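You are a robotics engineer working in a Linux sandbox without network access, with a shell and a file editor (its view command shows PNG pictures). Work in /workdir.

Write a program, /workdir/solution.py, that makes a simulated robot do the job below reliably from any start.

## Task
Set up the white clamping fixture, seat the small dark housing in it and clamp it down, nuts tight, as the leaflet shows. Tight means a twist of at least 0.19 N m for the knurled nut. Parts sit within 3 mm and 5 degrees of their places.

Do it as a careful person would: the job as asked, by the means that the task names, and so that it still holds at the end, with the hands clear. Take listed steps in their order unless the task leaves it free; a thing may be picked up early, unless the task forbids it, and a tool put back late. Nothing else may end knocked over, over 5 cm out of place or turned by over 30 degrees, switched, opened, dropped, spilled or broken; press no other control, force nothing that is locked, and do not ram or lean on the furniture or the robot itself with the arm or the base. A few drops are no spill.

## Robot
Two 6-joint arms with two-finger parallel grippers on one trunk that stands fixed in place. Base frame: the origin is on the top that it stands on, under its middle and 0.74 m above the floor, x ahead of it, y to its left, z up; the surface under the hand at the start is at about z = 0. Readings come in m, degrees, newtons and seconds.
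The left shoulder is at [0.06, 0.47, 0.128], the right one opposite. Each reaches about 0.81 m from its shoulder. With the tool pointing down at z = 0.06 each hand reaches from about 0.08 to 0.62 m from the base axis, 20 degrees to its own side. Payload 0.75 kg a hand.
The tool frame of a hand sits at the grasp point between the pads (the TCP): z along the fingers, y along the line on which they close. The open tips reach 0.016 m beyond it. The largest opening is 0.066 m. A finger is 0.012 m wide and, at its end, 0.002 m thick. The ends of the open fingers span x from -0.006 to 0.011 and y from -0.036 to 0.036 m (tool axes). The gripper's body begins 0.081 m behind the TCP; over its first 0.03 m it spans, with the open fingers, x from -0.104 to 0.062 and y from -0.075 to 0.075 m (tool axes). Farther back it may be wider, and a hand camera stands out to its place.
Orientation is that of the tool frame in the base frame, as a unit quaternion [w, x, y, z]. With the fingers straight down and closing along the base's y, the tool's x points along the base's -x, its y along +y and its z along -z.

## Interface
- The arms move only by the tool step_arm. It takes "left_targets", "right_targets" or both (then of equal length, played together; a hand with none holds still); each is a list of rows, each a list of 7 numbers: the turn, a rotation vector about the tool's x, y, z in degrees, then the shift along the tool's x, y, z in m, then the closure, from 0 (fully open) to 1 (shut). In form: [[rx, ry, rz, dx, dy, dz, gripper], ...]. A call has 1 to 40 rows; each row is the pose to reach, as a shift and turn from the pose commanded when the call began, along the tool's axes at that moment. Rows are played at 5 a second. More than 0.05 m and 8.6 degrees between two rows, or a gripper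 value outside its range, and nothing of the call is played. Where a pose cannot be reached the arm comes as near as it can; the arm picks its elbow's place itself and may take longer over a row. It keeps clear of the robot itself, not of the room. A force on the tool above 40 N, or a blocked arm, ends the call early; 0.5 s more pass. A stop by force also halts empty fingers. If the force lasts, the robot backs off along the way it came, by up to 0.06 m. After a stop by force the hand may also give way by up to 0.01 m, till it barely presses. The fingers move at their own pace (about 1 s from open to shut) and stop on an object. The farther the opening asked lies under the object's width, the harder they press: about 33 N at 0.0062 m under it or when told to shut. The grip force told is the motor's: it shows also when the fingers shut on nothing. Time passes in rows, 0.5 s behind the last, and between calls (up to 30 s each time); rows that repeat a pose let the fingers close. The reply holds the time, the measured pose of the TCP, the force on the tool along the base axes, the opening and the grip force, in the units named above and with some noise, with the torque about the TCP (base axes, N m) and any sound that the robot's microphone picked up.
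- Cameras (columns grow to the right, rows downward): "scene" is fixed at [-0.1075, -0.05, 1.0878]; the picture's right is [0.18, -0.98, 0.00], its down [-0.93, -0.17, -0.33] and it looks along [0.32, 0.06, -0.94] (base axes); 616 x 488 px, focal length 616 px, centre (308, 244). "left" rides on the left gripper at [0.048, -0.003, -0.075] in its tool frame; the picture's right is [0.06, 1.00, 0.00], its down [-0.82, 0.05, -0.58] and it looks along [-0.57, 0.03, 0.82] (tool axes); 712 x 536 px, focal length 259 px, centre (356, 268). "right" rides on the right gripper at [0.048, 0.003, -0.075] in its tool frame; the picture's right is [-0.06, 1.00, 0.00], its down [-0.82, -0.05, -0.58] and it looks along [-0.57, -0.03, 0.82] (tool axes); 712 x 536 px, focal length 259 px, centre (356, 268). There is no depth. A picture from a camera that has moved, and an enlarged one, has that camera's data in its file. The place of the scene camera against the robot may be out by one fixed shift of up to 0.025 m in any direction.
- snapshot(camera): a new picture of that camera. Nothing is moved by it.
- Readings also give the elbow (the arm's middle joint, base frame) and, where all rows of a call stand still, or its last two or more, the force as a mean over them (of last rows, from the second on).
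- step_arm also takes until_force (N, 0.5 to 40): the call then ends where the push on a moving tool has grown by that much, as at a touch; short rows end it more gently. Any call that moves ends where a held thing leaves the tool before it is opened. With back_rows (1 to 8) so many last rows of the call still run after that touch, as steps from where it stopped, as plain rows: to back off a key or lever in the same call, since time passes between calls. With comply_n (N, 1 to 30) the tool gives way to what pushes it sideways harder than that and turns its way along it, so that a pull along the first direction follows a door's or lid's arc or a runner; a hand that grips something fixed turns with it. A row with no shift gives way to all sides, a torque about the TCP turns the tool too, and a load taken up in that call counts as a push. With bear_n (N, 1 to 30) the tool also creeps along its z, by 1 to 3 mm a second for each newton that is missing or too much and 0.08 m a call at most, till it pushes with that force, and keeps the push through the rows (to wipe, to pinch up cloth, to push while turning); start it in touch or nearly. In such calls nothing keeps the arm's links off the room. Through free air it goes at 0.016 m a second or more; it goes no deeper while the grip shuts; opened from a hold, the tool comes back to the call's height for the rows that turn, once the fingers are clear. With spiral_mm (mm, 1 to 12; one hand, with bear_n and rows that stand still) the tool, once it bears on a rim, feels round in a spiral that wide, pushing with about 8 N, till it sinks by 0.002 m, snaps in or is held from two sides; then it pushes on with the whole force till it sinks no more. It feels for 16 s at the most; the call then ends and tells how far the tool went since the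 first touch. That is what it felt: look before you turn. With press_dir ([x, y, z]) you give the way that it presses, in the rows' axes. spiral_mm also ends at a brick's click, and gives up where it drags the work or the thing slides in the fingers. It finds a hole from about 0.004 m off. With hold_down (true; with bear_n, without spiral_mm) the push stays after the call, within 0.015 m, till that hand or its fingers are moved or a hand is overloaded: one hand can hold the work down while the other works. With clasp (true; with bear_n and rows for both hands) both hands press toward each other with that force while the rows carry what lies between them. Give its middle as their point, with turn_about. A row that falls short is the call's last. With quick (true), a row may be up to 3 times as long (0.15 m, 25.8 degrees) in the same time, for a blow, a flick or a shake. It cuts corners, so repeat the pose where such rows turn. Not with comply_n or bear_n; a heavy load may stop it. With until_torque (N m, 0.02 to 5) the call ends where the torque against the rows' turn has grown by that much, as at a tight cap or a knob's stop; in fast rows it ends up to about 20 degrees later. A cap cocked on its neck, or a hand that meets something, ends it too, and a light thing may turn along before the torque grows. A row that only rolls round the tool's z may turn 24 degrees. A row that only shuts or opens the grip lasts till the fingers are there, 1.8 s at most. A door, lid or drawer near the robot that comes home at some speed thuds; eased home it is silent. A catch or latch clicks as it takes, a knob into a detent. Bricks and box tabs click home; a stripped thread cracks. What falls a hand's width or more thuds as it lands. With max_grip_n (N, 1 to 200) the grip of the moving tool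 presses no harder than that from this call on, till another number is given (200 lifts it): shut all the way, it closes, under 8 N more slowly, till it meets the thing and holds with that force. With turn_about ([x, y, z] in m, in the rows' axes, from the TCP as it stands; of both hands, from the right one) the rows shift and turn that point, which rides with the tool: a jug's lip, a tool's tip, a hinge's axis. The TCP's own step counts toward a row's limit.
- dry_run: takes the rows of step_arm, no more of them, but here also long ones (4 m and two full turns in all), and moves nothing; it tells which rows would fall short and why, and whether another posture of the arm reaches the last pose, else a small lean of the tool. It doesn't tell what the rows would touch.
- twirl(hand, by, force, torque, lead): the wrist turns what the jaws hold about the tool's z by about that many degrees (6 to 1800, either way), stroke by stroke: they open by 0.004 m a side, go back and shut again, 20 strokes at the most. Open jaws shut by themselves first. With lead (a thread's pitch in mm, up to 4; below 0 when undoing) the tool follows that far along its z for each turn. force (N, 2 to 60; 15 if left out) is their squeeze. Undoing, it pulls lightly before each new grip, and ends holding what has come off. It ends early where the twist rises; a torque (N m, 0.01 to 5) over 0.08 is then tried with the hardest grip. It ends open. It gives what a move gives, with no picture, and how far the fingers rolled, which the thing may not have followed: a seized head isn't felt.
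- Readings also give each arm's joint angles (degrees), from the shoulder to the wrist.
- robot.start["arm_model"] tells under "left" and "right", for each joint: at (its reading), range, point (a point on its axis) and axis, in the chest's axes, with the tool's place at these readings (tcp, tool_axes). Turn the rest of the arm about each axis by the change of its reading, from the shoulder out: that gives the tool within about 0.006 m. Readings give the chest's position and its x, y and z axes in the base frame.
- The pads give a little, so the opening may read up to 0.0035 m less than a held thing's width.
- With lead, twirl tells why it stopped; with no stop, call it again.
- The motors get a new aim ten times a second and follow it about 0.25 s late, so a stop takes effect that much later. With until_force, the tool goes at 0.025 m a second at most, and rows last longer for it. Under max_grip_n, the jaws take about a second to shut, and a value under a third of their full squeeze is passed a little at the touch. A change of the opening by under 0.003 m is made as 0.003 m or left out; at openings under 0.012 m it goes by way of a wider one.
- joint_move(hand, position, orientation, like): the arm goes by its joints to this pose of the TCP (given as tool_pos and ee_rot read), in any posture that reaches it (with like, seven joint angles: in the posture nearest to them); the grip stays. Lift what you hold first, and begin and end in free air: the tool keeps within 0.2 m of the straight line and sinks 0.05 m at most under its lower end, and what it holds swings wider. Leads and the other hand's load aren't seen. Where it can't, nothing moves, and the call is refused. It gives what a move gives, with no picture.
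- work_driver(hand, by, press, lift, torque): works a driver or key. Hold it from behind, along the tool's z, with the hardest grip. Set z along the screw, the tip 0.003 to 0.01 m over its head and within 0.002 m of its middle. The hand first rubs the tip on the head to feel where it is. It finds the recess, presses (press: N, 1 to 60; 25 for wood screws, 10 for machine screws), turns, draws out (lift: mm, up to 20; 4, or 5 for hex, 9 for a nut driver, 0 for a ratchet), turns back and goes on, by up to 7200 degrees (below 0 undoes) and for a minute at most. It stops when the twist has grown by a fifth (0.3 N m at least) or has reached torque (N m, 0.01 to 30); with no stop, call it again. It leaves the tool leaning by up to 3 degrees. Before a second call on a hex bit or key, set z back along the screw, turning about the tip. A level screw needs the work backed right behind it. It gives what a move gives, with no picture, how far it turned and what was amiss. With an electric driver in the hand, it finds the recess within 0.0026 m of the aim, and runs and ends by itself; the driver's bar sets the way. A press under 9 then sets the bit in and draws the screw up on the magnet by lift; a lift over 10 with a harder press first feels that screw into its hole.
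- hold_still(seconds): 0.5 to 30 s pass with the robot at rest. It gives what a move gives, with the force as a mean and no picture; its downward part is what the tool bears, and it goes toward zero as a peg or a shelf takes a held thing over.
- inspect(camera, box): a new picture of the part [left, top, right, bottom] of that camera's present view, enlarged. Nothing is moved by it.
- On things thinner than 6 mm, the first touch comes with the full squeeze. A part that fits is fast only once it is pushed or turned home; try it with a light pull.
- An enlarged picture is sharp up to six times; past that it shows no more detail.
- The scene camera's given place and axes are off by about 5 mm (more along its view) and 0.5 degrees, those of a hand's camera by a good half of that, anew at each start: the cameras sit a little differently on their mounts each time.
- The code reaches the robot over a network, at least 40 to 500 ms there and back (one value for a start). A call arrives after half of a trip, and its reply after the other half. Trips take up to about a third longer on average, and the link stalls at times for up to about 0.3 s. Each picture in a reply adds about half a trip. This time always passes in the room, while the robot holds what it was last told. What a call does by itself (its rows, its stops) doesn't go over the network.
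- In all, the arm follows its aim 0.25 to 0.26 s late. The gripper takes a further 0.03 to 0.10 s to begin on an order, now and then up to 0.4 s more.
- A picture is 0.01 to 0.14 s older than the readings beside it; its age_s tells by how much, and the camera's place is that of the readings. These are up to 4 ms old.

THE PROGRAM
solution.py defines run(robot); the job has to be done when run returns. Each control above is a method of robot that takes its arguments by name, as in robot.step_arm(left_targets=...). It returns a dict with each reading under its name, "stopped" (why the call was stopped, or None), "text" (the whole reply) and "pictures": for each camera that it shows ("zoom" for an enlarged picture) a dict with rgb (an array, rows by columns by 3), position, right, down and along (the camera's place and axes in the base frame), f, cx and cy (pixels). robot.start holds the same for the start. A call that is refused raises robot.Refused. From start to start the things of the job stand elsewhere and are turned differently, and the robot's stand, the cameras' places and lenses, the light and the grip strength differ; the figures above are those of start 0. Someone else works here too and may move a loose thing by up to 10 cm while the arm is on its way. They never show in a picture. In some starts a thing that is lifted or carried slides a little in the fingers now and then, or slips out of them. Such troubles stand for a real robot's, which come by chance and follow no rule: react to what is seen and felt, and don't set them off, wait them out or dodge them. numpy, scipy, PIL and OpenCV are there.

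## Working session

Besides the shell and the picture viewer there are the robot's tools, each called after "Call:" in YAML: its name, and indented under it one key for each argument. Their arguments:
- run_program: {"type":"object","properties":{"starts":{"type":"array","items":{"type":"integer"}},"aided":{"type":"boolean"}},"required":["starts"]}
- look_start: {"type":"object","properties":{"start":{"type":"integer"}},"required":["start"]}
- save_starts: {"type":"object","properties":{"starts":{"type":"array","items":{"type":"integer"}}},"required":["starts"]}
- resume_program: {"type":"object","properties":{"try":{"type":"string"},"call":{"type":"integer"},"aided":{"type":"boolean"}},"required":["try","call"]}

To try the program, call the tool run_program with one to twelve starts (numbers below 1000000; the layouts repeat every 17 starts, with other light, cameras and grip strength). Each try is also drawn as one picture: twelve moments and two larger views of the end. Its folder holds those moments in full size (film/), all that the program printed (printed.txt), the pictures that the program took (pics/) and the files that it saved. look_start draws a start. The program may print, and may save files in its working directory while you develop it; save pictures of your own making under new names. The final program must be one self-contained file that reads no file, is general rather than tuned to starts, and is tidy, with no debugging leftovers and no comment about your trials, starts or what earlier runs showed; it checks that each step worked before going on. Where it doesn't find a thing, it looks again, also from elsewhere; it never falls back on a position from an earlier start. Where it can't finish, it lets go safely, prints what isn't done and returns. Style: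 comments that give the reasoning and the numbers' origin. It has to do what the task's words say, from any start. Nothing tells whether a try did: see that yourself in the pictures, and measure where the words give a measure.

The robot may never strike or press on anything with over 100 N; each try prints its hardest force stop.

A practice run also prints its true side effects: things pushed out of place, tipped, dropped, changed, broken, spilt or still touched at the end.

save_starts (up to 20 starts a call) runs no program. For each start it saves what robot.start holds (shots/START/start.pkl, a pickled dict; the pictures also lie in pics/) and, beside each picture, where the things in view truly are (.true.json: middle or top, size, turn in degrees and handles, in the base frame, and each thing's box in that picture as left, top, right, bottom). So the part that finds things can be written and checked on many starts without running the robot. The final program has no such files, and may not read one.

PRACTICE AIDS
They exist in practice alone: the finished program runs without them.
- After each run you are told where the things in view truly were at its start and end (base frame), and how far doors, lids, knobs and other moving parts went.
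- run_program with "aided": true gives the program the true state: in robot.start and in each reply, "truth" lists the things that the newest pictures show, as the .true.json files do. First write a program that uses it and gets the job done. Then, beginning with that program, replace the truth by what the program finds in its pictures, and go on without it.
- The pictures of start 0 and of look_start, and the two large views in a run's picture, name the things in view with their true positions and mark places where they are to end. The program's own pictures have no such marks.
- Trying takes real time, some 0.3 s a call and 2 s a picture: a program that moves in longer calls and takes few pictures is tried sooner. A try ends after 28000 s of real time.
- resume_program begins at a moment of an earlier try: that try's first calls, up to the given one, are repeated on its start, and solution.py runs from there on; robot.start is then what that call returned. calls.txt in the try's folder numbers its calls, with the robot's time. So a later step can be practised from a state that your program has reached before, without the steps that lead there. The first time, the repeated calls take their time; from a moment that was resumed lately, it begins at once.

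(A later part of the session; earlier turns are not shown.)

```bash
cd /workdir; cat src/d_arm.py src/e_room.py
```

```text
# ---------------------------------------------------------------- one arm

class Link:
    """The connection to the robot; keeps the newest readings."""

    def __init__(self, robot):
        self.robot, self.state = robot, robot.start

    def call(self, name, **arguments):
        try:
            reply = getattr(self.robot, name)(**arguments)
        except self.robot.Refused as refusal:
            raise Trouble(f'{name} was refused: {refusal}') from None
        if 'left_tool_pos' in reply:
            self.state = reply
        return reply

    def picture(self, camera, box=None):
        if box is None:
            return self.call('snapshot', camera=camera)['pictures'][camera]
        return self.call('inspect', camera=camera, box=[int(round(v)) for v in box])['pictures']['zoom']


def camera_pose(picture):
    left, _, right = np.linalg.svd(np.c_[picture['right'], picture['down'], picture['along']])
    return pose(left @ right, picture['position'])


class Arm:
    """Kinematics, calibration and motion of one arm.

    Joint vectors are in rad, in the order waist, shoulder, elbow, roll, pitch, spin, with the left
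    arm's mirrored joints counted like the right one's. Link sizes are those of arm_model.
    """
    UPPER = np.array([0.05955, 0, 0.3])
    FOREARM = 0.3
    HAND = 0.1997
    OPENING = 0.066
    TOUCH = 3.5  # N; at rest the joints' friction shows less than this in the upward force
    # Calibration: joint offsets, sag of shoulder and elbow per N m, turn and shift of the camera on its mount.
    SPREAD = np.r_[[2 * DEG] * 6, 0.03 * DEG, 0.15 * DEG, [0.3 * DEG] * 3, [3 * MM] * 3]

    def __init__(self, link, side):
        self.link, self.side = link, side
        self.outward = 1 if side == 'left' else -1
        self.sign = np.array([-1, 1, 1, -1, 1, -1]) if side == 'left' else np.ones(6)
        # A little inside the joints' ranges. The elbow is straight at 11 degrees, the wrist's axes line up at
        # pitch 0, and the robot won't turn a waist more than 77 degrees toward its trunk.
        self.low = np.array([-75.5 if side == 'left' else -120, -95, 20, -100, 15, -168]) * DEG
        self.high = np.array([120 if side == 'left' else 75.5, 68, 166, 100, 122, 168]) * DEG
        start = link.robot.start
        self.shoulder = np.round(np.array(start['arm_model'][side]['point'][1]) + start['chest position'], 3)
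        self.aim = self.joints()
        self.aim_known = False
        self.closure = 0.0
        self.mount = inverse(self.chain(self.aim)[0]) @ camera_pose(start['pictures'][side])
        self.mount[:3, 3] = np.array([47.6, -2.9 * self.outward, -75.4]) * MM
        self.lens = start['pictures'][side]
        self.calibration = np.zeros(len(self.SPREAD))
        self.tips_seen = None  # the point between the fingertips, in the camera's frame
        self.bias = np.zeros(6)
        self.part = None

    # -- kinematics

    def chain(self, q):
        """Tool pose, a point on each joint's axis, and the axes."""
        waist = rot(Z, q[..., 0])
        upper = waist @ rot(Y, q[..., 1])
        fore = upper @ rot(Y, q[..., 2])
        rolled = fore @ rot(Z, q[..., 3])
        tool = rolled @ rot(Y, q[..., 4]) @ rot(Z, q[..., 5])
        elbow = self.shoulder + upper @ self.UPPER
        wrist = elbow + self.FOREARM * fore[..., 2]
        return (pose(tool, wrist + self.HAND * tool[..., 2]), [self.shoulder, self.shoulder, elbow, wrist, wrist, wrist],
                [Z, waist[..., 1], waist[..., 1], fore[..., 2], rolled[..., 1], tool[..., 2]])

    def jacobian(self, q, point=(0, 0, 0)):
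        """Turn of the tool and shift of a point on it, for each joint."""
        T, points, joint_axes = self.chain(q)
        return np.hstack([joint_axes, np.cross(joint_axes, apply(T, point) - points)]).T

    @staticmethod
    def weight(q):
        """The links' moments about shoulder and elbow, in N m."""
        at_elbow = 3.5 * np.sin(q[..., 1] + q[..., 2])
        return at_elbow + 6.2 * np.sin(q[..., 1] + 11.2 * DEG), at_elbow

    def bend(self, q, calibration):
        """What the true joints differ from the readings: fixed offsets, and sag under the links' weight."""
        sag = np.zeros_like(q)
        sag[..., 1:3] = np.stack(self.weight(q), -1) * calibration[6:8]
        return calibration[:6] + sag

    def tool(self, q=None, calibration=None):
        """The true pose of the tool at the given readings, or now."""
        q = self.joints() if q is None else q
        return self.chain(q + self.bend(q, self.calibration if calibration is None else calibration))[0]

    def camera_on_tool(self, calibration=None):
        return nudged(self.mount, (self.calibration if calibration is None else calibration)[8:])

    def solve(self, T):
        """The readings at which the tool truly has this pose (elbow up). See ease for whether it can."""
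        wrist = place(T) - self.HAND * T[..., :3, 2] - self.shoulder
        upper, crank = length(self.UPPER), np.arctan2(self.UPPER[0], self.UPPER[2])
        fold = np.arccos(np.clip((length(wrist) ** 2 - upper ** 2 - self.FOREARM ** 2) / (2 * upper * self.FOREARM), -1, 1))
        waist = np.arctan2(wrist[..., 1], wrist[..., 0])
        shoulder = (np.arctan2(length(wrist[..., :2]), wrist[..., 2]) - crank
                    - np.arctan2(self.FOREARM * np.sin(fold), upper + self.FOREARM * np.cos(fold)))
        rest = (rot(Z, waist) @ rot(Y, shoulder + fold + crank)).swapaxes(-1, -2) @ axes(T)
        q = np.stack([waist, shoulder, fold + crank, np.arctan2(rest[..., 1, 2], rest[..., 0, 2]),
                      tilt(rest), np.arctan2(rest[..., 2, 1], -rest[..., 2, 0])], -1)
        return q - self.bend(q, self.calibration)

    def ease(self, q):
        """1 or more where all joints are comfortably far from their ends, below zero where the pose is out of reach."""
        return np.minimum((q - self.low) / [5, 8, 22, 12, 12, 15], (self.high - q) / [5, 6, 12, 12, 8, 15]).min(-1) / DEG

    def guarded(self, q, hand):
        """Whether the robot would refuse these readings because points of the hand come too near the arm's foot or the pole.

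        The guard's sizes were mapped with dry_run. It goes by the readings, not by where the hand truly is.
        """
        points = apply(self.chain(q)[0], hand)
        x, y, z = np.moveaxis(points, -1, 0)
        return ((length((points - self.shoulder)[..., :2]) < 0.117) & (z < 0.087)
                | (np.hypot(x, y) < 0.054) & (z < 0.07) | (np.hypot(x + 0.39 * z, y) < 0.046)).any(-1)

    def within(self, q):
        return np.clip(q, self.low - 0.5 * DEG, self.high + 0.5 * DEG)

    def stretch(self, T):
        """Readings for a stack of poses. To get to a place that is too far, the tool leans outward as much as it has to."""
        q = self.solve(T)
        far = q[:, 2] < self.low[2]
        if far.any():
            across = unit(np.cross(place(T[far]) - self.shoulder, Z))
            lean = np.zeros(far.sum())
            for step in 20 * DEG / 2 ** np.arange(10):
                q[far] = self.solve(pose(rot(across, lean) @ axes(T[far]), place(T[far])))
                lean = np.clip(lean + np.where(q[far, 2] < self.low[2], step, -step), 0, None)
        return self.within(q)

    def straight(self, T, start=None):
        """Joint readings along the straight line to a pose, as near as the joints' ranges allow."""
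        start = self.tool() if start is None else start
        move = difference(T, start)
        count = 1 + int(max(length(move[3:]) / 0.01, length(move[:3]) / (3 * DEG)))
        return self.stretch(nudged(start, np.outer(np.arange(1, count + 1) / count, move)))

    @staticmethod
    def swing(start, end):
        """Joint readings along the straight line in joint space."""
        return np.linspace(start, end, 2 + int((np.abs(end - start) * [3, 3, 2, 1, 1, 0.5]).max() / (4 * DEG)))[1:]

    # -- readings

    def read(self, name):
        return self.link.state[f'{self.side}_{name}']

    def joints(self):
        """The joint readings (0.1 degree steps), refined by the finer reading of the tool's place."""
        q = np.array(self.read('joint angles'))[[0, 1, 3, 4, 5, 6]] * self.sign * DEG
        told = pose(from_quaternion(self.read('ee_rot')), self.read('tool_pos'))
        weight = 1 / np.r_[[0.04 * DEG] * 3, [0.1 * MM] * 3]
        A = np.vstack([self.jacobian(q) * weight[:, None], np.eye(6) / (0.03 * DEG)])
        return q + np.linalg.lstsq(A, np.r_[difference(told, self.chain(q)[0]) * weight, np.zeros(6)], rcond=None)[0]

    @property
    def gap(self):
        return self.read('finger_gap')

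    @property
    def twist(self):
        """The torque against a clockwise turn of the tool."""
        return -self.tool()[:3, 2] @ self.read('moment')

    # -- motion

    def play(self, aims, gap=None, **options):
        """Plays joint aims, one a row, with the fingers asked to this gap, or one for each. Returns why it stopped, or None."""
        closures = np.full(len(aims), self.closure if gap is None else np.clip(1 - np.array(gap) / self.OPENING, 0, 1))
        aims = np.vstack([self.aim, aims])
        moves = difference(self.chain(aims[1:])[0], self.chain(aims[:-1])[0])
        # A row may go 0.05 m and 8.6 degrees, or 24 degrees if the wrist alone spins.
        pieces = np.where(np.diff(aims[:, :5], axis=0).any(1), np.maximum(length(moves[:, :3]) / (8 * DEG), length(moves[:, 3:]) / 0.046),
                          np.abs(np.diff(aims[:, 5])) / (23.5 * DEG)).astype(int) + 1
        aims = np.vstack([np.linspace(a, b, n + 1)[1:] for a, b, n in zip(aims, aims[1:], pieces)])
        closures = np.repeat(closures, pieces)
        for first in range(0, len(aims), 40):
            chunk = slice(first, first + 40)
            steps = inverse(self.chain(self.aim)[0]) @ self.chain(aims[chunk])[0]
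            rows = np.c_[rotvec(axes(steps)) / DEG, place(steps), closures[chunk]].round(6)
            reply = self.link.call('step_arm', **{f'{self.side}_targets': rows.tolist()}, **options)
            self.aim, self.closure = aims[chunk][-1], closures[chunk][-1]
            short = [str(text) for key, text in reply.items() if key.startswith(f'{self.side} hand')]
            if reply['stopped'] or short:
                self.lose_aim()
                return reply['stopped'] or short[0]
        return None

    def spun(self, angle):
        """The present aim with the wrist's spin at this angle."""
        return np.r_[self.aim[:5], angle]

    def lose_aim(self):
        """Rows count from the commanded pose. After a stop that pose is only known to be near the readings."""
        self.aim, self.aim_known, self.bias = self.joints(), False, np.zeros(6)

    def renew_aim(self):
        """In free air, joint_move gives the arm a commanded pose that is known exactly."""
        if not self.aim_known:
            T = self.chain(self.aim)[0]
            self.link.call('joint_move', hand=self.side, position=place(T).tolist(), orientation=to_quaternion(axes(T)))
            self.aim_known, self.bias = True, np.zeros(6)

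    def droop(self, q):
        """The part of the links' weight that the motors leave to their springs, as an angle to aim higher by."""
        at_shoulder, at_elbow = self.weight(q)
        droop = np.zeros_like(q)
        droop[..., 1], droop[..., 2] = 0.55 - 0.17 * at_shoulder - 0.16 * at_elbow, 1.19 - 0.49 * at_elbow
        return droop * DEG

    def band(self, q):
        """How far friction leaves each joint behind its aim. At waist and shoulder it grows with the arm's reach."""
        reach = length(self.chain(q)[1][3][..., :2] - self.shoulder[:2])
        return (np.array([0.16, 0.12, 0.45, 0.13, 0.11, 0.25]) + np.multiply.outer(reach, [0.3, 1.25, 0, 0, 0, 0])) * DEG

    def pace(self, path, step, turn):
        """Resamples a joint path into rows of at most this length and turn, slowing toward both ends."""
        poses = self.chain(path)[0]
        moves = difference(poses[1:], poses[:-1])
        run = np.r_[0, np.cumsum(np.maximum(length(moves[:, 3:]) / step, length(moves[:, :3]) / turn) + 1e-9)]
        speeds = np.ones(1)
        while speeds.sum() < run[-1]:
            k = np.arange(len(speeds) + 1)
            speeds = np.minimum(1, np.minimum(0.5 * (k + 1), 0.15 * 2.0 ** np.minimum(k[::-1], 5)))
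        at = np.cumsum(speeds) / speeds.sum() * run[-1]
        return np.array([np.interp(at, run, joint) for joint in path.T]).T

    def follow(self, path, step=0.035, turn=6.5 * DEG, gap=None, free=True):
        """Moves through these joint readings, each aim leading by the joint's lag. Returns why it stopped, or None.

        free: nothing is touched on the way, so what is left over at the end can be learnt from.
        """
        start = anchor = self.joints()
        rows = self.pace(np.vstack([start, path]), step, turn)
        way, travel, lead, aims = np.zeros(6), np.zeros(6), self.aim - start, []
        for q, band, droop in zip(rows, self.band(rows), self.droop(rows)):
            moving = np.abs(q - anchor) > 0.04 * DEG
            travel = np.where(moving, np.where(np.sign(q - anchor) == way, travel, 0) + np.abs(q - anchor), travel)
            way = np.where(moving, np.sign(q - anchor), way)
            anchor = np.where(moving, q, anchor)
            lead = np.where(way != 0, self.bias + droop + way * band, lead)
            aims.append(np.clip(q + lead, self.low - 1.3 * DEG, self.high + 1.3 * DEG))
        # An aim that stays ahead makes its joint creep on, so most of that lead is taken back on arrival.
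        stopped = self.play(aims + [aims[-1], aims[-1] - 0.7 * way * band], gap)
        if free and not stopped:
            missed = np.clip(rows[-1] - self.joints(), -DEG, DEG)
            note('lag', side=self.side, lead=self.aim - self.joints(), held=self.part and self.part.kind.name, q=rows[-1], missed=missed, way=way, travel=travel, bias=self.bias, band=band, known=self.aim_known, step=step)  # DEV
            self.bias = self.bias + 0.6 * missed * (travel > 0.5 * DEG)
        return stopped

    def line(self, T, step=0.02, **options):
        return self.follow(self.straight(T), step, **options)

    def lower(self, point, z, tolerance):
        """Lowers a point of the tool by a few mm to this level, or till it meets something.

        Waist and elbow rest, as their friction would throw it off its line. Where the shoulder stops short with
        nothing under the tool, its aim is put further ahead.
        """
        T, moving = self.tool(), [1, 3, 4, 5]
        T = raised(T, z - apply(T, point)[2])
        for _ in range(4):
            q = self.joints()
            for _ in range(2):
                error = np.r_[difference(T, self.tool(q))[2], apply(T, point) - apply(self.tool(q), point)]
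                q[moving] += np.linalg.solve(self.jacobian(q, point)[2:, moving], error)
            if self.ease(q) < 0 or length(difference(self.tool(q), T)[:3]) > 4 * DEG:
                q = self.straight(T)[-1]
            stopped = self.follow([q], 0.004, free=False)
            note('lower', short=(apply(self.tool(), point)[2] - z) / MM, F=self.read('contact_force')[2])  # DEV
            if stopped or apply(self.tool(), point)[2] < z + tolerance or self.read('contact_force')[2] > self.TOUCH:
                return stopped
            self.bias[1] += min((q - self.joints())[1], 0.35 * DEG)
        return None

    def trim(self, T, point, tolerance):
        """Brings a point of the tool over where it is at pose T. The wrist alone does it: its friction costs least."""
        for _ in range(5):
            q = self.joints()
            error = np.r_[difference(T, self.tool(q))[2], (apply(T, point) - apply(self.tool(q), point))[:2]]
            note('trim', error=error)  # DEV
            if length(error[1:]) < tolerance and abs(error[0]) < tolerance / 0.04:
                break
            scale = np.array([0.04, 1, 1])  # a turn counts as much as it moves the end of a strap
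            A = np.vstack([self.jacobian(q, point)[2:5, 3:] * scale[:, None], 0.008 * np.eye(3)])
            q[3:] += np.clip(np.linalg.lstsq(A, np.r_[error * scale, 0, 0, 0], rcond=None)[0], -2 * DEG, 2 * DEG)
            if self.follow([self.within(q)], free=False):
                break
            self.bias[3:] += 0.5 * np.clip(q - self.joints(), -0.4 * DEG, 0.4 * DEG)[3:]

    def grip(self, gap):
        return self.play([self.aim], gap)


# ---------------------------------------------------------------- room to move

def hand_points(gap):
    """Points on the hand's lower surfaces (tool frame), close enough that no stud slips between them."""
    def face(xs, ys, z, spacing=7):
        return box(*[np.linspace(a, b, 1 + int(np.ceil((b - a) / spacing))) for a, b in (xs, ys)], [z])

    body = [face((-20, 33), (-76, 76), -73),  # the fingers' rail, and its sides
            *[face((x, x), (-76, 76), z) for x in (-20, 33) for z in (-88, -102)], *[face((-20, 33), (y, y), -102) for y in (-76, 76)],
            face((33, 63), (-8, 8), -75), face((63, 63), (-8, 8), -96),  # the hand camera
            face((-110, -27), (-24, 24), -103), face((-110, -110), (-24, 24), -143, 16),  # the box on the other side
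            ring(36, -140, n=8), ring(40, -200, n=8)]  # the wrist
    finger = [face((-1.5 - 0.24 * up, 8.5 + 0.24 * up), (0, 1.5 + 0.29 * up), 16 - up, 9) for up in (0, 5, 12, 22, 35, 50)]
    finger = np.vstack(finger + [face((-20, 28.5), (3, 28), -46, 9)]) + (0, gap / MM / 2, 0)
    return np.vstack(body + [finger, finger * (1, -1, 1)]) * MM


class Relief:
    """A map of how high things stand on the bench; tells how much room an arm has."""
    CELL = 2 * MM
    CORNER = np.array([-0.2, -0.8])
    SIZE = (500, 800)
    MARGINS = np.array([0, 2, 4, 6, 10, 16]) * MM

    def __init__(self, things):
        top = np.zeros(self.SIZE, np.float32)
        for shape, T in things:
            for (corners, _), faces in zip(shape.solids, shape.faces):
                corners, planes = apply(T, corners), faces @ inverse(T)
                cells = self.cells(corners)
                first, last = cells.min(0), cells.max(0) + 1
                inside = np.zeros(last - first, np.uint8)
                cv2.fillConvexPoly(inside, cv2.convexHull((cells - first)[:, ::-1].astype(np.int32)), 1)
                under = np.argwhere(inside) + first
                roofs = planes[planes[:, 2] > 0.1]
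                heights = (-((self.CORNER + under * self.CELL) @ roofs[:, :2].T + roofs[:, 3]) / roofs[:, 2]).min(1)
                np.maximum.at(top, tuple(under.T), np.minimum(heights, corners[:, 2].max()))
        self.maps = [cv2.dilate(top, cv2.getStructuringElement(cv2.MORPH_ELLIPSE, (1 + 2 * round(margin / self.CELL),) * 2))
                     for margin in self.MARGINS]

    @classmethod
    def cells(cls, points):
        return np.clip(np.rint((points[..., :2] - cls.CORNER) / cls.CELL).astype(int), 0, np.array(cls.SIZE) - 1)

    def height(self, point):
        return float(self.maps[0][tuple(self.cells(point))])

    def room(self, arm, q, gap, load=None):
        """For each posture, how far the arm and its load stay from everything (16 mm at most); -1 mm if they touch.

        The fingertips need room only to their sides: they are meant to come down to what a part lies on.
        """
        T, (shoulder, _, elbow, wrist, *_), _ = arm.chain(q + arm.bend(q, arm.calibration))
        own = hand_points(gap)
        upright = np.clip((0.01 - own[:, 2]) / 0.03, 0, 1)
        # Upper arm and forearm are some 60 mm thick; their undersides are what could touch.
        share = np.linspace(0, 1, 16)[:, None]
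        links = np.concatenate([(shoulder + share * (elbow - shoulder)[:, None])[:, 8:],
                                elbow[:, None] + share * (wrist - elbow)[:, None]], 1)
        across = 0.022 * unit(np.cross(Z, wrist - shoulder))[:, None]
        points = [apply(T, own)] + [links + k * across - 0.035 * Z for k in (-1, 0, 1)]
        points = np.concatenate(points + ([apply(T, load)] if load is not None else []), 1)
        upright = np.r_[upright, np.ones(points.shape[1] - len(own))]
        rows, columns = np.moveaxis(self.cells(points), -1, 0)
        cells, heights = rows * self.SIZE[1] + columns, points[..., 2] + (1 - upright) * 1.5 * MM
        room, clear = np.full(len(q), -MM), np.flatnonzero(~arm.guarded(q, own[::3]))
        for margin, top in zip(self.MARGINS, self.maps):
            clear = clear[(heights[clear] - margin * upright >= top.take(cells[clear])).all(1)]
            room[clear] = margin
        return room

    def route(self, arm, end):
        """A joint path to these readings: straight up, across and straight down, no higher than it has to be."""
        start = arm.joints()
        A, B = arm.tool(start), arm.tool(end)
        load = None if arm.part is None else apply(arm.part.held, arm.part.kind.shape.skin)
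        gap = max(arm.gap, (1 - arm.closure) * arm.OPENING)
        wanted = self.room(arm, np.array([start, end]), gap, load)
        best, lowest = None, min(A[2, 3], B[2, 3])
        if apart(A, B) > 0.1:
            lowest = max(lowest, 0.085)  # over any small part that the pictures have missed
        for pull, rise in itertools.product((1, 0.8, 0.6), np.arange(0, 0.36, 0.03)):
            level = lowest + rise
            up, down = (np.vstack([q, arm.straight(raised(T, level - T[2, 3]), T)]) if level > T[2, 3] else q[None]
                        for q, T in ((start, A), (end, B)))
            middle = arm.tool((up[-1] + down[-1]) / 2)
            middle = arm.within(arm.solve(shifted(middle, (pull - 1) * (place(middle) - arm.shoulder) * (1, 1, 0))))
            across = np.vstack([arm.swing(up[-1], middle), arm.swing(middle, down[-1])])
            path = np.vstack([up, across, down[::-1]])
            # Near its two ends the path can't have more room than the ends themselves have.
            tips = place(arm.tool(path))
            need = np.minimum(self.MARGINS[-1], np.minimum(*[room + 0.25 * np.maximum(length((tips - place(T))[:, :2]) - 0.01, 0)
                                                           for room, T in zip(wanted, (A, B))]))
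            lack = (need - self.room(arm, path, gap, load)).max()
            if best is None or lack < best[0]:
                best = lack, path, self.room(arm, path, gap, load).min()
            if lack <= 3 * MM:
                break
        if best[2] < min(wanted.min(), 2 * MM):
            raise Trouble('no free way for the arm')
        return best[1]
```

```bash
cd /workdir; cat src/f_see.py; sed -n 1,400p src/a_geometry.py | grep -n "^def \|^class \|^    def "
```

```text
# ---------------------------------------------------------------- finding things in a picture

class TopView:
    """A picture redrawn as seen from straight above, true to scale for whatever lies at the given level."""
    BENCH = np.array([(-0.12, -0.62), (0.66, 0.62)])

    def __init__(self, view, level, cell):
        frame = view.on_level(box((0, view.size[0]), (0, view.size[1]), [0])[:, :2], level)[:, :2]
        self.corner, far = np.clip([frame.min(0), frame.max(0)], *self.BENCH)
        self.level, self.cell = level, cell
        shape = np.maximum(2, (far - self.corner) // cell).astype(int)
        pixels, depth = view.project(self.point(np.indices(shape).reshape(2, -1).T))
        self.pixels = pixels.reshape(*shape, 2).astype(np.float32)
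        grain = (depth / view.f).reshape(shape)  # the size of one of the picture's pixels, cell by cell
        self.seen = view.shows(pixels).reshape(shape) & (grain > 0.02 / view.f) & (grain < 1.6 * cell)
        self.blur = 0.4 * cell / np.median(grain[self.seen]) if self.seen.any() else 0

    def point(self, cells):
        return at_level(self.corner + np.atleast_2d(cells) * self.cell, self.level)

    def redraw(self, image):
        if self.blur > 0.6:
            image = cv2.GaussianBlur(image, (0, 0), self.blur)
        return cv2.remap(image, self.pixels, None, cv2.INTER_LINEAR, borderMode=cv2.BORDER_REPLICATE)

    def stencil(self, reach):
        """The x and y of a square of cells round a middle one."""
        n = int(reach / self.cell) + 1
        return (np.indices((2 * n + 1,) * 2) - n) * self.cell

    def match(self, image, *terms):
        """For each cell, a sum of weighted means of the image round it; what isn't seen counts as zero."""
        kernel = sum(factor * weights / np.abs(weights).sum() for factor, weights in terms)
        return cv2.filter2D((image * self.seen).astype(np.float32), -1, kernel.astype(np.float32), borderType=cv2.BORDER_CONSTANT)

    def oblongs(self, image, half_x, half_y, border, yaws):
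        """How much an oblong stands out from its border, cell by cell, and at which yaw it does most."""
        x, y = self.stencil(np.hypot(half_x, half_y) + border)
        scores = []
        for yaw in yaws:
            out = np.maximum(np.abs(x * np.cos(yaw) + y * np.sin(yaw)) - half_x, np.abs(y * np.cos(yaw) - x * np.sin(yaw)) - half_y)
            scores.append(self.match(image, (1, out < 0), (-0.7, (out > 0) & (out < border))))
        return np.max(scores, 0), yaws[np.argmax(scores, 0)]

    def circles(self, image, radii):
        """How well edges run along circles of these radii round each cell, be they bright on dark or dark on bright."""
        dx, dy = (cv2.Sobel(image, cv2.CV_32F, *order) / 8 for order in ((0, 1), (1, 0)))
        xx, yy, xy = (dx * dx).sum(2), (dy * dy).sum(2), (dx * dy).sum(2)
        strength = xx + yy + 4.0 ** 2
        x, y = self.stencil(max(radii) + 2 * self.cell)
        twice = 2 * np.arctan2(y, x)
        bands = [np.exp(-((np.hypot(x, y) - radius) / (0.7 * self.cell)) ** 2) for radius in radii]
        return 2 / np.pi * np.min([self.match((xx - yy) / strength, (1, band * np.cos(twice)))
                                   + self.match(2 * xy / strength, (1, band * np.sin(twice))) for band in bands], 0)

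    def peaks(self, score, least, spacing, count):
        """The cells with the highest scores, no two closer than the spacing."""
        score, found = score.astype(np.float32), []
        while len(found) < count and score.max() >= least:
            found.append(np.unravel_index(score.argmax(), score.shape))
            cv2.circle(score, tuple(map(int, found[-1][::-1])), int(spacing / self.cell), -1, -1)
        return found


MAT_CHROMA = -0.205  # log(red / green) and log(blue / green) of the mat in white light


def mat_chroma(picture):
    """The colour of the green mat as this camera shows it. A cast trades red for blue and leaves their sum."""
    view = View(picture, pose())
    red, blue = view.chroma()
    green = (red + blue < -0.32) & (np.abs(red - blue) < 0.6) & (view.smooth[..., 1] > 40)
    return (np.median(red[green]), np.median(blue[green])) if green.any() else (MAT_CHROMA, MAT_CHROMA)


def find_fixture(view, expected=None):
    """The plate is a white oblong of known size; blocks, studs and holes confirm it and tell which way round it is."""
    top = TopView(view, PLATE_TOP * MM, 5 * MM)
    grey, mat = view.smooth.mean(2), view.colour('mat') > 0.5
    if not mat.any():
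        return Fit(pose())
    white = np.clip(grey / np.median(grey[mat]) - 1, 0, 1)
    score, yaws = top.oblongs(top.redraw(white), 70 * MM, 175 * MM, 20 * MM, np.arange(0, 180, 6) * DEG)
    guesses = [pose(rot(Z, yaws[cell] + turn), top.point(cell)[0]) @ pose(p=np.array([0, 49 + along, -PLATE_TOP]) * MM)
               for cell in top.peaks(score, 0.1, 0.1, 6) for turn in (0, np.pi) for along in (-30, 0, 30)]
    if expected is not None:
        # An arm that is not yet calibrated points up to some 10 degrees off.
        guesses += [shifted(expected, shift) for shift in box((-0.03, 0, 0.03), (-0.03, 0, 0.03), [0])]
        guesses = [T for T in guesses if apart(T, expected) < 0.12 and abs(wrap(heading(T) - heading(expected))) < 20 * DEG]
    fits = [fit_shape(FIXTURE, view, T, [3 * DEG, 3 * DEG, 6 * DEG, 0.03, 0.03, 0.02], (20, 14, 10, 7, 5, 3, 2)) for T in guesses]
    return max(fits, key=lambda fit: fit.support * min(fit.points, 250), default=Fit(pose()))


def find_leaflet(view, fixture):
    """The leaflet stands somewhere behind the fixture."""
    fits = [fit_shape(LEAFLET, view, fixture @ pose(p=shift * MM), [1e-3, 1e-3, 0.1, 0.03, 0.05, 1e-3], (24, 16, 12, 8, 5, 3))
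            for shift in box((125, 165), range(0, 330, 30), [0])]
    return max(fits, key=lambda fit: fit.support * min(fit.points, 100))


def likely_places(view, kind, closely):
    """Where the picture may show the top of such a part if it stood on the mat: point, yaw and how well it matches."""
    colour = kind.shape.colour
    if colour and view.colour(colour).sum() < 20:
        return []
    if kind in STRAPS:
        top = TopView(view, 7 * MM, 2 * MM)
        score, yaws = top.oblongs(top.redraw(view.colour(colour)), 39 * MM, 6.5 * MM, 8 * MM, np.arange(0, 180, 6) * DEG)
        return [(top.point(cell)[0], yaws[cell], score[cell]) for cell in top.peaks(score, 0.25 if closely else 0.45, 0.04, 6)]
    if kind is HOUSING:
        # A bright flange round a dark hollow.
        top = TopView(view, kind.height, 3 * MM)
        radius = np.hypot(*top.stencil(0.05))
        score = top.match(top.redraw(np.log(view.smooth.mean(2) + 20)), (1, (radius > 0.041) & (radius < 0.05)), (-1, radius < 0.037))
        whole = top.match(top.seen, (1, radius < 0.05)) > 0.9
        return [(top.point(cell)[0], 0, 1) for cell in top.peaks(score * whole, 0.5, 0.05, 2)]
    if kind is PAD:
        top = TopView(view, 12 * MM, 2 * MM)
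        radius = np.hypot(*top.stencil(0.03))
        score = top.match(top.redraw(view.colour(colour)), (1, radius < 0.019), (-0.7, (radius > 0.023) & (radius < 0.03)))
        return [(top.point(cell)[0], 0, score[cell]) for cell in top.peaks(score, 0.4, 0.04, 2)]
    # Steel rings: round edges, with none of the bench's colours between them.
    top = TopView(view, kind.height, 1 * MM)
    radii = [length(line[0, :2]) for line, _, _ in kind.shape.rims]
    radius = np.hypot(*top.stencil(max(radii)))
    grey = 1 - np.max([view.colour(name) for name in View.COLOURS], 0)
    score = top.circles(top.redraw(view.smooth), radii) * top.match(top.redraw(grey), (1, (radius > min(radii)) & (radius < max(radii))))
    return [(top.point(cell)[0], 0, score[cell]) for cell in top.peaks(score, 0.3, 0.015, kind.count + 4)]


def fit_part(view, kind, guesses, spread, expected=None):
    """The best of the fits that begin at these poses."""
    sizes = {HOUSING: (8, 5, 3, 2, 1.2, 0.8), NUT: (3, 2, 1.5, 1.2), WASHER: (3, 2, 1.2, 0.8)}.get(kind, (3, 2, 1.2, 0.8, 0.6))
    fits = [fit_shape(kind.shape, view, T, spread, view.pixels_for(sizes, apply(T, kind.height * Z)), expected) for T in guesses]
    return max(fits, key=lambda fit: fit.support)


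def fit_resting(view, kind, point, yaw, ground, closely):
    """Fits a part that is seen at this point and rests on the mat, a rack or the plate."""
    pixel = view.project(point)[0]
    middle = min(kind.height, 7 * MM) if kind in STRAPS else kind.height
    # Down the line of sight, till the part would meet what is under it.
    levels = np.arange(24, -1, -2) * MM
    floors = [ground.height(view.on_level(pixel, level + middle)[0]) for level in levels]
    floor = next((floor for floor, level in zip(floors, levels) if level - MM <= floor < 0.03), 0)
    if kind is HOUSING:
        floor = min(floor, 8 * MM)  # on the plate it stands in the waiting hole
    T = pose(rot(Z, yaw), np.r_[view.on_level(pixel, floor + middle)[0, :2], floor])
    if kind is HOUSING:
        T = fit_part(view, kind, T @ pose(rot(Z, np.arange(0, 360, 20) * DEG)), [0.002, 0.002, 0.2, 0.006, 0.006, 0.004]).T
    slant = 0.01 if closely else 0.002
    fit = fit_part(view, kind, [T], [slant, slant, 0.2, 0.005, 0.005, 0.004 if kind is HOUSING else 0.0015])
    if kind in STRAPS and fit.support < (0.85 if closely else 0.5) or kind is PAD and closely and fit.support < 0.7:
        # It may lean on a rack, and a strap may lie on its side.
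        rolled = pose(rot(Z, np.arange(0, 360, 45) * DEG) @ rot(X, 30 * DEG) if kind is PAD else
                      rot(Z, yaw) @ rot(X, np.array([0, 20, -20, 45, -45, 68, -68, 90, -90]) * DEG))
        middle = min(kind.height / 2, 6 * MM) * Z
        guesses = [shifted(R, view.on_level(pixel, level - (apply(R, kind.shape.corners - middle)[:, 2]).min())[0] - apply(R, middle))
                   for R in rolled for level in {0, floor / 2, floor, 3 * MM}]
        leaning = fit_part(view, kind, guesses, [0.15, 0.15, 0.15, 0.005, 0.005, 0.004])
        fit = leaning if leaning.support > fit.support + 0.05 else fit
    lowest = apply(fit.T, kind.shape.corners)[:, 2].min()
    if lowest < 0:
        fit.T = shifted(fit.T, (view.eye - place(fit.T)) * lowest / (fit.T[2, 3] - view.eye[2]))
    return fit


def brassiness(view, T, kind):
    """Above zero if an amber strap is brass, below if it is a yellow bar.

    Where green lies between red and blue does not change with a whitish gloss: 0.43 of the way for brass, 0.24 for
    the paint. The shaded faces mirror the mat, so only the brighter half counts.
    """
    amber = (kind.shape.silhouette(view, T) > 0) & (view.colour('amber') > 0.5)
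    if amber.sum() < 6:
        return 0
    amber &= view.smooth[..., 1] >= np.median(view.smooth[..., 1][amber])
    red, blue = (np.exp(chroma[amber] + MAT_CHROMA) for chroma in view.chroma())
    return np.median((red - 1) / (red - blue)) - 0.32


def mistaken(view, T, kind, lead=0):
    """Whether this is the other kind of amber strap. lead: by how much better this kind's outline fits."""
    return kind in AMBER and lead + 8 * brassiness(view, T, kind) * (1 if kind is PACKING else -1) < 0


def find_parts(view, kind, ground, closely=False, lenience=0):
    """All parts of a kind that the picture shows, the surest first. ground: the relief of what they may lie on."""
    parts = []
    for point, yaw, match in likely_places(view, kind, closely):
        fit = fit_resting(view, kind, point, yaw, ground, closely)
        score = fit.support
        if kind.shape.colour and not closely:
            score = (match + fit.support) / 2  # from afar the colour tells as much as the outline
        if kind in AMBER:
            lead = fit.support - fit_resting(view, BAR if kind is PACKING else PACKING, point, yaw, ground, closely).support
            note('amber', kind=kind.name, T=fit.T, lead=lead, red=brassiness(view, fit.T, kind), closely=closely, support=fit.support)  # DEV
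            if mistaken(view, fit.T, kind, lead * (2 if closely else 0.5)):
                continue
        note('found', kind=kind.name, T=fit.T, support=fit.support, match=match, closely=closely)  # DEV
        if score >= kind.sure - lenience and fit.points >= 16:
            parts.append(Part(kind, fit.T, score * match))
    return sorted(parts, key=lambda part: -part.score)
15:class Trouble(Exception):
22:def length(v):
26:def unit(v):
30:def wrap(angle, period=2 * np.pi):
34:def rot(axis, angle):
40:def rotvec(R):
50:def from_quaternion(q):
54:def to_quaternion(R):
59:def pose(R=np.eye(3), p=(0, 0, 0)):
65:def axes(T):
69:def place(T):
73:def inverse(T):
78:def apply(T, points):
83:def shifted(T, shift):
87:def raised(T, height):
91:def turned(T, R, about):
95:def difference(A, B):
100:def nudged(T, change):
105:def heading(T):
109:def tilt(T):
113:def apart(A, B):
118:def pointing_down(yaw, lean=0.0):
123:def pointing(direction, yaw):
128:def at_level(outline, z):
132:def ring(radius, z, centre=(0, 0), n=32):
137:def rounded_box(half_x, half_y, radius, z, centre=(0, 0)):
143:def slab(half_x, half_y, radius, zs, centre=(0, 0)):
147:def lathe(profile, centre=(0, 0), n=32):
151:def box(xs, ys, zs):
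```

```bash
cd /workdir; ls runs | tr '\n' ' ' | head -c 3000; echo; grep -l "slipped" runs/*/printed.txt | while read f; do echo "$f"; grep "slipped" $f | cut -c1-170; done; cat dev/lib.py | head -70
```

```text
002_start1 003_start7 004_start7 005_start11 005_start13 005_start7 006_start13 006_start2 007_start13 008_start13 009_start0 009_start12 009_start2 010_start0 010_start10 010_start11 010_start12 010_start13 010_start2 010_start5 010_start8 011_start10 011_start13 012_start10 012_start13 013_start10 014_start10 015_start10 016_start10 016_start3 017_start3 017_start9 018_start1 018_start13 018_start3 018_start5 019_start1 020_start0 020_start1 020_start13 020_start3 020_start5 020_start6 021_start0 021_start10 021_start11 021_start13 021_start2 021_start4 021_start7 021_start8 022_start10 023_start17 023_start18 023_start19 023_start20 023_start21 023_start22 023_start23 023_start26 023_start29 023_start31 023_start32 023_start33 
runs/012_start13/printed.txt
[62] Trying again: the locating cup slipped out of the hand (stopped in row 6 (left hand): the held thing left the tool; the commanded pose is now the measured one).
runs/021_start11/printed.txt
[250] Trying again: the vee saddle slipped out of the hand (stopped in row 9 (left hand): the held thing left the tool; the commanded pose is now the measured one).
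runs/023_start17/printed.txt
[809] Trying again: the knurled nut slipped out of the hand (stopped in row 6 (left hand): the held thing left the tool; the commanded pose is now the measured one).
runs/023_start20/printed.txt
[106] Trying again: the nose pad slipped out of the hand (stopped in row 5 (right hand): the held thing left the tool; the commanded pose is now the measured one).
runs/023_start21/printed.txt
[386] Trying again: the clamp bar slipped out of the hand (None).
runs/023_start23/printed.txt
[122] Trying again: the packing piece slipped out of the hand (stopped in row 5 (right hand): the held thing left the tool; the commanded pose is now the measured one).
[245] Trying again: the vee saddle slipped out of the hand (stopped in row 30 (right hand): the held thing left the tool; the commanded pose is now the measured one).
[419] Trying again: the clamp bar slipped out of the hand (stopped in row 3 (right hand): the held thing left the tool; the commanded pose is now the measured one).
[472] Trying again: the clamp bar slipped out of the hand (None).
runs/023_start32/printed.txt
[151] Trying again: the packing piece slipped out of the hand (stopped in row 6 (left hand): the held thing left the tool; the commanded pose is now the measured one).
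import sys; sys.path.insert(0,'/workdir/dev')
from util import *
import types, glob, json, time
def note(*a,**k): pass
def checkpoint(*a,**k): pass
for f in sorted(glob.glob('/workdir/src/*.py')): exec(compile(open(f).read(),f,'exec'))
np.set_printoptions(suppress=True,linewidth=170,precision=3)
def shot(s):
    st=pickle.load(open(f'/workdir/shots/{s}/start.pkl','rb')); T={}
    for c in ('scene','left','right'):
        for t in json.load(open(f'/workdir/shots/{s}/pics/000_{c}.true.json'))['things']: T[(t['name'],tuple(t['centre']))]=t
    return st,list(T.values())
def draw(v,shape,T,im=None,col=(0,255,0),sp=4):
    im=v.rgb.copy() if im is None else im
    for u in shape.edge_points(v,T,sp)[1]: cv2.circle(im,tuple(np.round(u*16).astype(int)),10,col,-1,cv2.LINE_AA,4)
    return im
def views_of(d):
    """(meta, picture) for every picture that has a view note"""
    L=load(d); out=[]; last=None
    for n,k,r in L:
        if r['pictures'] and n!='start': last=list(r['pictures'].values())[0]; last['truth']=r.get('truth'); last['n']=r.get('n')
        if n=='note:view': out.append((k,last))
    st=L[0][2]
    for p in st['pictures'].values(): img(p)
    return L,st,out
def mkview(B,k,p):
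    img(p); v=View(p,k['T'],B.mats[k['side']])
    if k['side']!='scene': v.ignore(finger_shape(k['gap']),k['tool'],1.2*MM/.1*v.f)
    return v
TRUTH={'locating cup':CUP,'nose pad':PAD,'small axle housing':HOUSING,'brass packing piece':PACKING,'vee saddle':SADDLE,'clamp bar':BAR,'thick washer':WASHER,'knurled nut':NUT}
def true_pose(t):
    k=TRUTH[t['name']]; yaw=t['yaw']+(90 if k in (PACKING,SADDLE,BAR) else 0)
    return pose(rot(Z,yaw*DEG),np.array(t['centre'])-[0,0,k.height/2])
def anchored(run,s):
    """views of a stage-1 run with cameras anchored at the true fixture"""
    import os
    c=f'/workdir/tmp/anch_{run}_{s}.pkl'
    L,st,V=views_of(f'{run}_start{s}'); B=Bench(Link(types.SimpleNamespace(start=st))); tr=shot(s%17)[1]
    F=pose(p=np.array([t for t in tr if t['name']=='nose pad'][0]['centre'])*[1,1,0]+[-.08,-.257,0]); B.fixture=F
    vs=[mkview(B,*x) for x in V[2:]]
    if os.path.exists(c): Ts=pickle.load(open(c,'rb'))
    else:
        T=F@inverse(find_fixture(vs[0],F).T)@vs[0].T
        for v in vs[:10]: v.T=T
        f=fit_shape(FIXTURE,vs[1:10],F,[.02]*6,(8,5,3,2)); T=F@inverse(f.T)@T
        Ts=[T]*10+[F@inverse(find_fixture(v,F).T)@v.T for v in vs[10:]]; pickle.dump(Ts,open(c,'wb'))
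    for v,T in zip(vs,Ts): v.T=T
    return B,vs,tr
def view_at(d,ns):
    L,st,V=views_of(d); B=Bench(Link(types.SimpleNamespace(start=st)))
    out={p['n']:(mkview(B,k,p),k,p.get('truth')) for k,p in V if p['n'] in ns}
    return [out[n] for n in ns]
def notes(d,tag):
    n=0; out=[]
    for name,k,r in load(d):
        n=r.get('n',n)
        if name=='note:'+tag: out.append((n,k))
    return out
```

```bash
cd /workdir; cat src/b_fit.py; sed -n 1,152p src/a_geometry.py | sed -n 55,152p
```

```text
# ---------------------------------------------------------------- shapes and their fit to pictures

class Shape:
    """A rigid thing in its own frame, given in mm.

    solids: (corners of a convex piece, contrast). rims: (closed line, side it is seen from, contrast).
    Contrast says how the edge looks from inside to outside: BRIGHT, DARK, ANY or the thing's own
    COLOUR; an UNSEEN solid only hides and blocks.
    """
    BRIGHT, DARK, ANY, COLOUR, UNSEEN = range(5)

    def __init__(self, solids, rims=(), colour=None):
        self.solids = [(corners * MM, contrast) for corners, contrast in solids]
        self.rims = [(line * MM, np.array(side, float), contrast) for line, side, contrast in rims]
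        self.faces = [np.unique(ConvexHull(corners).equations.round(7), axis=0) for corners, _ in self.solids]
        self.corners = np.vstack([corners for corners, _ in self.solids])
        self.colour = colour

    def skin(self):
        """Points all over the surface, some 6 mm apart."""
        points = []
        for corners, _ in self.solids:
            for triangle in corners[ConvexHull(corners).simplices]:
                n = 1 + int(length(triangle - np.roll(triangle, 1, 0)).max() / (4 * MM))
                points.append(np.array([(i, j, n - i - j) for i in range(n + 1) for j in range(n + 1 - i)]) @ triangle / n)
        points = np.vstack(points)
        return points[np.unique(np.rint(points / (6 * MM)), axis=0, return_index=True)[1]]

    def hides(self, points, eye, margin=-0.3 * MM):
        """Which lines of sight from the points to the eye (own frame) pass through a solid."""
        hidden = np.zeros(len(points), bool)
        way = eye - points
        for faces in self.faces:
            slope = way @ faces[:, :3].T
            with np.errstate(divide='ignore', invalid='ignore'):
                reach = (margin - points @ faces[:, :3].T - faces[:, 3]) / slope
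            hidden |= np.where(slope < 0, reach, 0).max(1) < np.where(slope >= 0, reach, 1).min(1, initial=1)
        return hidden

    def outlines(self, view, T):
        """The closed lines that the camera can see: number, points, pixels and contrast."""
        for number, (corners, contrast) in enumerate(self.solids):
            pixels, depth = view.project(apply(T, corners))
            if contrast != Shape.UNSEEN and depth.min() > 0.01:
                order = cv2.convexHull(pixels.astype(np.float32), returnPoints=False)[:, 0]
                yield number, corners[order], pixels[order], contrast
        eye = apply(inverse(T), view.eye)
        for number, (line, side, contrast) in enumerate(self.rims, len(self.solids)):
            pixels, depth = view.project(apply(T, line))
            if depth.min() > 0.01 and (eye - line[0]) @ side > 0:
                way = 1 if cv2.contourArea(pixels.astype(np.float32), oriented=True) > 0 else -1
                yield number, line[::way], pixels[::way], contrast

    def edge_points(self, view, T, spacing):
        """Visible points on the edges: place (own frame), pixel, outward normal in the picture, contrast, line's number."""
        found = [(np.zeros((0, 3)), np.zeros((0, 2)), np.zeros((0, 2), int))]
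        for number, line, pixels, contrast in self.outlines(view, T):
            sides = np.roll(pixels, -1, 0) - pixels
            lengths = np.linalg.norm(sides, axis=1) + 1e-9
            run = np.r_[0, np.cumsum(lengths)]
            count = int(np.clip(run[-1] / spacing, 12, 1500))
            at = (np.arange(count) + 0.5) * run[-1] / count
            k = np.searchsorted(run, at) - 1
            share = ((at - run[k]) / lengths[k])[:, None]
            found.append((line[k] + share * (np.roll(line, -1, 0) - line)[k],
                          np.c_[sides[k, 1], -sides[k, 0]] / lengths[k, None], np.tile((contrast, number), (count, 1))))
        points, normals, labels = map(np.concatenate, zip(*found))
        pixels, _ = view.project(apply(T, points))
        keep = view.shows(pixels)
        keep[keep] = ~self.hides(points[keep], apply(inverse(T), view.eye))
        return points[keep], pixels[keep], normals[keep], *labels[keep].T

    def silhouette(self, view, T):
        mask = np.zeros(view.size[::-1], np.uint8)
        for corners, _ in self.solids:
            pixels, depth = view.project(apply(T, corners))
            if (depth > 0.01).sum() >= 3:
                hull = cv2.convexHull(np.clip(pixels[depth > 0.01], -1e4, 1e4).astype(np.float32))
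                cv2.fillConvexPoly(mask, np.round(hull * 16).astype(np.int32), 1, shift=4)
        return mask


class View:
    """A picture with the pose of its camera (x right, y down, z along the view)."""

    # Each colour as a test on log(red / green) and log(blue / green), counted from the mat's own values,
    # which cancels the camera's colour cast. Above zero is that colour.
    COLOURS = {'blue': lambda r, b: b - 0.45,
               'amber': lambda r, b: np.minimum(-b - 0.25, r),
               'red': lambda r, b: np.minimum(r - 0.85, b + 0.4),
               'mat': lambda r, b: 3 * (0.14 - np.hypot(r, b))}

    def __init__(self, picture, T, mat=(0, 0)):
        self.mat = mat
        self.rgb = np.asarray(picture['rgb'])
        self.smooth = cv2.GaussianBlur(self.rgb.astype(np.float32), (0, 0), 0.6)
        self.size = self.rgb.shape[1::-1]
        self.f = picture['f']
        self.centre = np.array([picture['cx'], picture['cy']]) - 0.5  # arrays count from a pixel's middle
        self.T = T
        self.blind = np.zeros(self.rgb.shape[:2], np.uint8)
        self.colours = {}

    @property
    def eye(self):
        return self.T[:3, 3]

    def chroma(self):
        logs = np.log(self.smooth + 4)  # the 4 keeps the grain of black areas from looking coloured
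        return logs[..., 0] - logs[..., 1] - self.mat[0], logs[..., 2] - logs[..., 1] - self.mat[1]

    def colour(self, name):
        """From 0 to 1, how surely each pixel has this colour."""
        if name not in self.colours:
            self.colours[name] = np.clip(0.5 + 3 * self.COLOURS[name](*self.chroma()), 0, 1).astype(np.float32)
        return self.colours[name]

    def project(self, points):
        local = (np.atleast_2d(points) - self.eye) @ self.T[:3, :3]
        return self.centre + self.f * local[:, :2] / np.maximum(local[:, 2:], 1e-3), local[:, 2]

    def pixels_for(self, sizes, point):
        """How many pixels these sizes (mm) take up at a point; at least two."""
        return np.maximum(2, np.rint(np.array(sizes) * MM * self.f / max(self.project(point)[1][0], 0.03))).astype(int)

    def window(self, point, width):
        """The box to enlarge so that this width round a point is seen; the pictures stay sharp up to six times."""
        (middle,), (depth,) = self.project(point)
        half = np.array(self.size) / 2 * np.clip(width * self.f / max(depth, 0.03) / self.size[1], 1 / 6, 1)
        middle = np.clip(middle, half, self.size - half)
        return [*(middle - half), *(middle + half)]

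    def on_level(self, pixels, z):
        """Where the lines of sight through the pixels meet the level z."""
        flat = (np.atleast_2d(pixels) - self.centre) / self.f
        rays = np.c_[flat, np.ones(len(flat))] @ self.T[:3, :3].T
        return self.eye + rays * (z - self.eye[2]) / np.minimum(rays[:, 2:], -1e-3)

    def shows(self, pixels):
        inside = np.all((pixels > 3) & (pixels < np.array(self.size) - 4), axis=1)
        column, row = np.round(pixels[inside]).astype(int).T
        inside[inside] = self.blind[row, column] == 0
        return inside

    def ignore(self, shape, T, margin=3):
        self.blind |= cv2.dilate(shape.silhouette(self, T), np.ones((2 * int(margin) + 1,) * 2, np.uint8))

    def find_edges(self, pixels, normals, contrasts, colour, reach):
        """For each point, the offset along its normal of the best fitting edge, and its quality (0 to 1)."""
        steps = np.arange(-reach - 2.5, reach + 2.51, 0.5)
        along = np.c_[-normals[:, 1], normals[:, 0]]
        lines = pixels[:, None] + steps[None, :, None] * normals[:, None]

        def profile(image):
            return sum(cv2.remap(image, (lines + k * along[:, None]).astype(np.float32), None, cv2.INTER_LINEAR,
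                                 borderMode=cv2.BORDER_REPLICATE) for k in (-1, 0, 1)) / 3

        values = profile(self.smooth)
        change = values[:, 4:-2] - values[:, 2:-4]
        slope = np.linalg.norm(change, axis=2)
        inner = slope[:, 1:-1]
        falls = change.sum(2)[:, 1:-1] < 0
        kind = contrasts[:, None]
        # A slope of 20 grey levels a pixel is well above the grain; stronger edges count little more.
        quality = inner / (inner + 10) * np.where(kind == Shape.BRIGHT, falls, np.where(kind == Shape.DARK, ~falls, 1))
        if colour:
            own = profile(self.colour(colour))
            fits = np.where(kind == Shape.COLOUR, own[:, :-8] - own[:, 8:], 1)
            quality = quality * np.clip(0.25 + 1.5 * fits, 0.1, 1)
        quality = quality * ((inner > slope[:, :-2]) & (inner >= slope[:, 2:]))
        offsets = steps[4:-4]
        best = (quality * np.exp(-0.3 * (offsets / reach) ** 2)).argmax(1)
        rows = np.arange(len(pixels))
        before, peak, after = (slope[rows, best + k] for k in range(3))
        fine = np.clip(0.5 * (before - after) / np.minimum(before - 2 * peak + after, -1e-6), -1, 1)
        return offsets[best] + 0.5 * fine, quality[rows, best]


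class Fit:
    """A fitted pose, the share of the outline that the pictures confirm, and the pose's information matrix."""

    def __init__(self, T, support=0.0, points=0, information=None):
        self.T, self.support, self.points, self.information = T, support, points, information


def fit_shape(shape, view, guess, spread, reaches, expected=None):
    """Moves the shape till its edges lie on those of the picture.

    spread: how far turn (rad) and shift (m) may differ from the expected pose, axis by axis, or a covariance.
    reaches: how many pixels to search to either side, round by round.
    By the light, a chamfer shows as part of a thing or of its surroundings. So each closed line may also swell
    or shrink by some 0.3 mm, which would otherwise be taken for a change of distance.
    """
    T = guess
    expected = guess if expected is None else expected
    spread = np.asarray(spread, float)
    swell = np.zeros(len(shape.solids) + len(shape.rims))
    stiffness = np.eye(6 + len(swell)) / (0.1 * MM) ** 2
    stiffness[:6, :6] = np.linalg.inv(spread) if spread.ndim == 2 else np.diag(spread ** -2.0)
    for reach in reaches:
        points, pixels, normals, contrasts, lines = shape.edge_points(view, T, 4)
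        if len(points) < 10:
            return Fit(T)
        points = apply(T, points)
        local = (points - view.eye) @ view.T[:3, :3]
        scale = view.f / local[:, 2:]
        pull = np.c_[normals, -(normals * local[:, :2]).sum(1) / local[:, 2]] * scale @ view.T[:3, :3].T
        J = np.c_[np.cross(points - T[:3, 3], pull), pull, np.eye(len(swell))[lines] * scale]
        offsets, quality = view.find_edges(pixels + normals * scale * swell[lines, None], normals, contrasts, shape.colour, reach)
        back, change = np.r_[difference(expected, T), -swell], np.zeros(J.shape[1])
        for k in range(7):
            weight = quality ** 2 / (1 + ((offsets - J @ change) / max(reach * 0.7 ** k, reach / 4, 0.6)) ** 2) ** 2
            # Neighbouring points share their errors, so each counts as a measurement good to about a pixel.
            information = J.T @ (J * weight[:, None])
            change = np.linalg.solve(information + stiffness, J.T @ (weight * offsets) + stiffness @ back)
        T, swell = nudged(T, change[:6]), np.clip(swell + change[6:], -0.5 * MM, 0.5 * MM)
    confirmed = (quality > 0.3) & (np.abs(offsets - J @ change) < max(1.0, reach / 2))
    shared = information[:6, 6:] @ np.linalg.solve((information + stiffness)[6:, 6:], information[6:, :6])
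    return Fit(T, confirmed.mean(), len(offsets), information[:6, :6] - shared)
    v = rotvec(R)
    return [float(np.cos(length(v) / 2)), *map(float, unit(v) * np.sin(length(v) / 2))]


def pose(R=np.eye(3), p=(0, 0, 0)):
    T = np.zeros(np.broadcast_shapes(np.shape(R)[:-2], np.shape(p)[:-1]) + (4, 4))
    T[..., :3, :3], T[..., :3, 3], T[..., 3, 3] = R, p, 1
    return T


def axes(T):
    return T[..., :3, :3]


def place(T):
    return T[..., :3, 3]


def inverse(T):
    back = axes(T).swapaxes(-1, -2)
    return pose(back, -(back @ place(T)[..., None])[..., 0])


def apply(T, points):
    points = np.asarray(points, float)
    return points @ axes(T).swapaxes(-1, -2) + (place(T) if points.ndim == 1 else place(T)[..., None, :])


def shifted(T, shift):
    return pose(axes(T), place(T) + shift)


def raised(T, height):
    return shifted(T, np.multiply.outer(height, Z))


def turned(T, R, about):
    return pose(R, about) @ shifted(T, -about)


def difference(A, B):
    """Turn and shift, in the outer frame's axes, that lead from pose B to pose A."""
    return np.concatenate([rotvec(axes(A) @ axes(B).swapaxes(-1, -2)), place(A) - place(B)], -1)


def nudged(T, change):
    turn = change[..., :3]
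    return pose(rot(unit(turn), length(turn)) @ axes(T), place(T) + change[..., 3:])


def heading(T):
    return np.arctan2(T[..., 1, 0], T[..., 0, 0])


def tilt(T):
    return np.arccos(np.clip(T[..., 2, 2], -1, 1))


def apart(A, B):
    """Distance of two poses as seen from above."""
    return length(place(A)[..., :2] - place(B)[..., :2])


def pointing_down(yaw, lean=0.0):
    """Tool axes with the fingers down. The hand camera looks along yaw; lean swings the tips that way."""
    return rot(Z, yaw) @ rot(Y, np.pi - lean)


def pointing(direction, yaw):
    """Tool axes with the fingers along a direction, reached from pointing down by the shortest turn."""
    return rot(unit(np.cross(-Z, direction)), np.arccos(-unit(direction)[2])) @ pointing_down(yaw)


def at_level(outline, z):
    return np.c_[outline, np.full(len(outline), z)]


def ring(radius, z, centre=(0, 0), n=32):
    a = np.arange(n) * 2 * np.pi / n
    return at_level(np.c_[np.cos(a), np.sin(a)] * radius + centre, z)


def rounded_box(half_x, half_y, radius, z, centre=(0, 0)):
    a = (np.arange(4)[:, None] + np.linspace(0, 1, 4)).ravel() * np.pi / 2
    corners = np.repeat([(1, 1), (-1, 1), (-1, -1), (1, -1)], 4, axis=0) * (half_x - radius, half_y - radius)
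    return at_level(corners + radius * np.c_[np.cos(a), np.sin(a)] + centre, z)


def slab(half_x, half_y, radius, zs, centre=(0, 0)):
    return np.vstack([rounded_box(half_x, half_y, radius, z, centre) for z in zs])


def lathe(profile, centre=(0, 0), n=32):
    return np.vstack([ring(r, z, centre, n) for r, z in profile])


def box(xs, ys, zs):
    return np.array(list(itertools.product(xs, ys, zs)), float)
```

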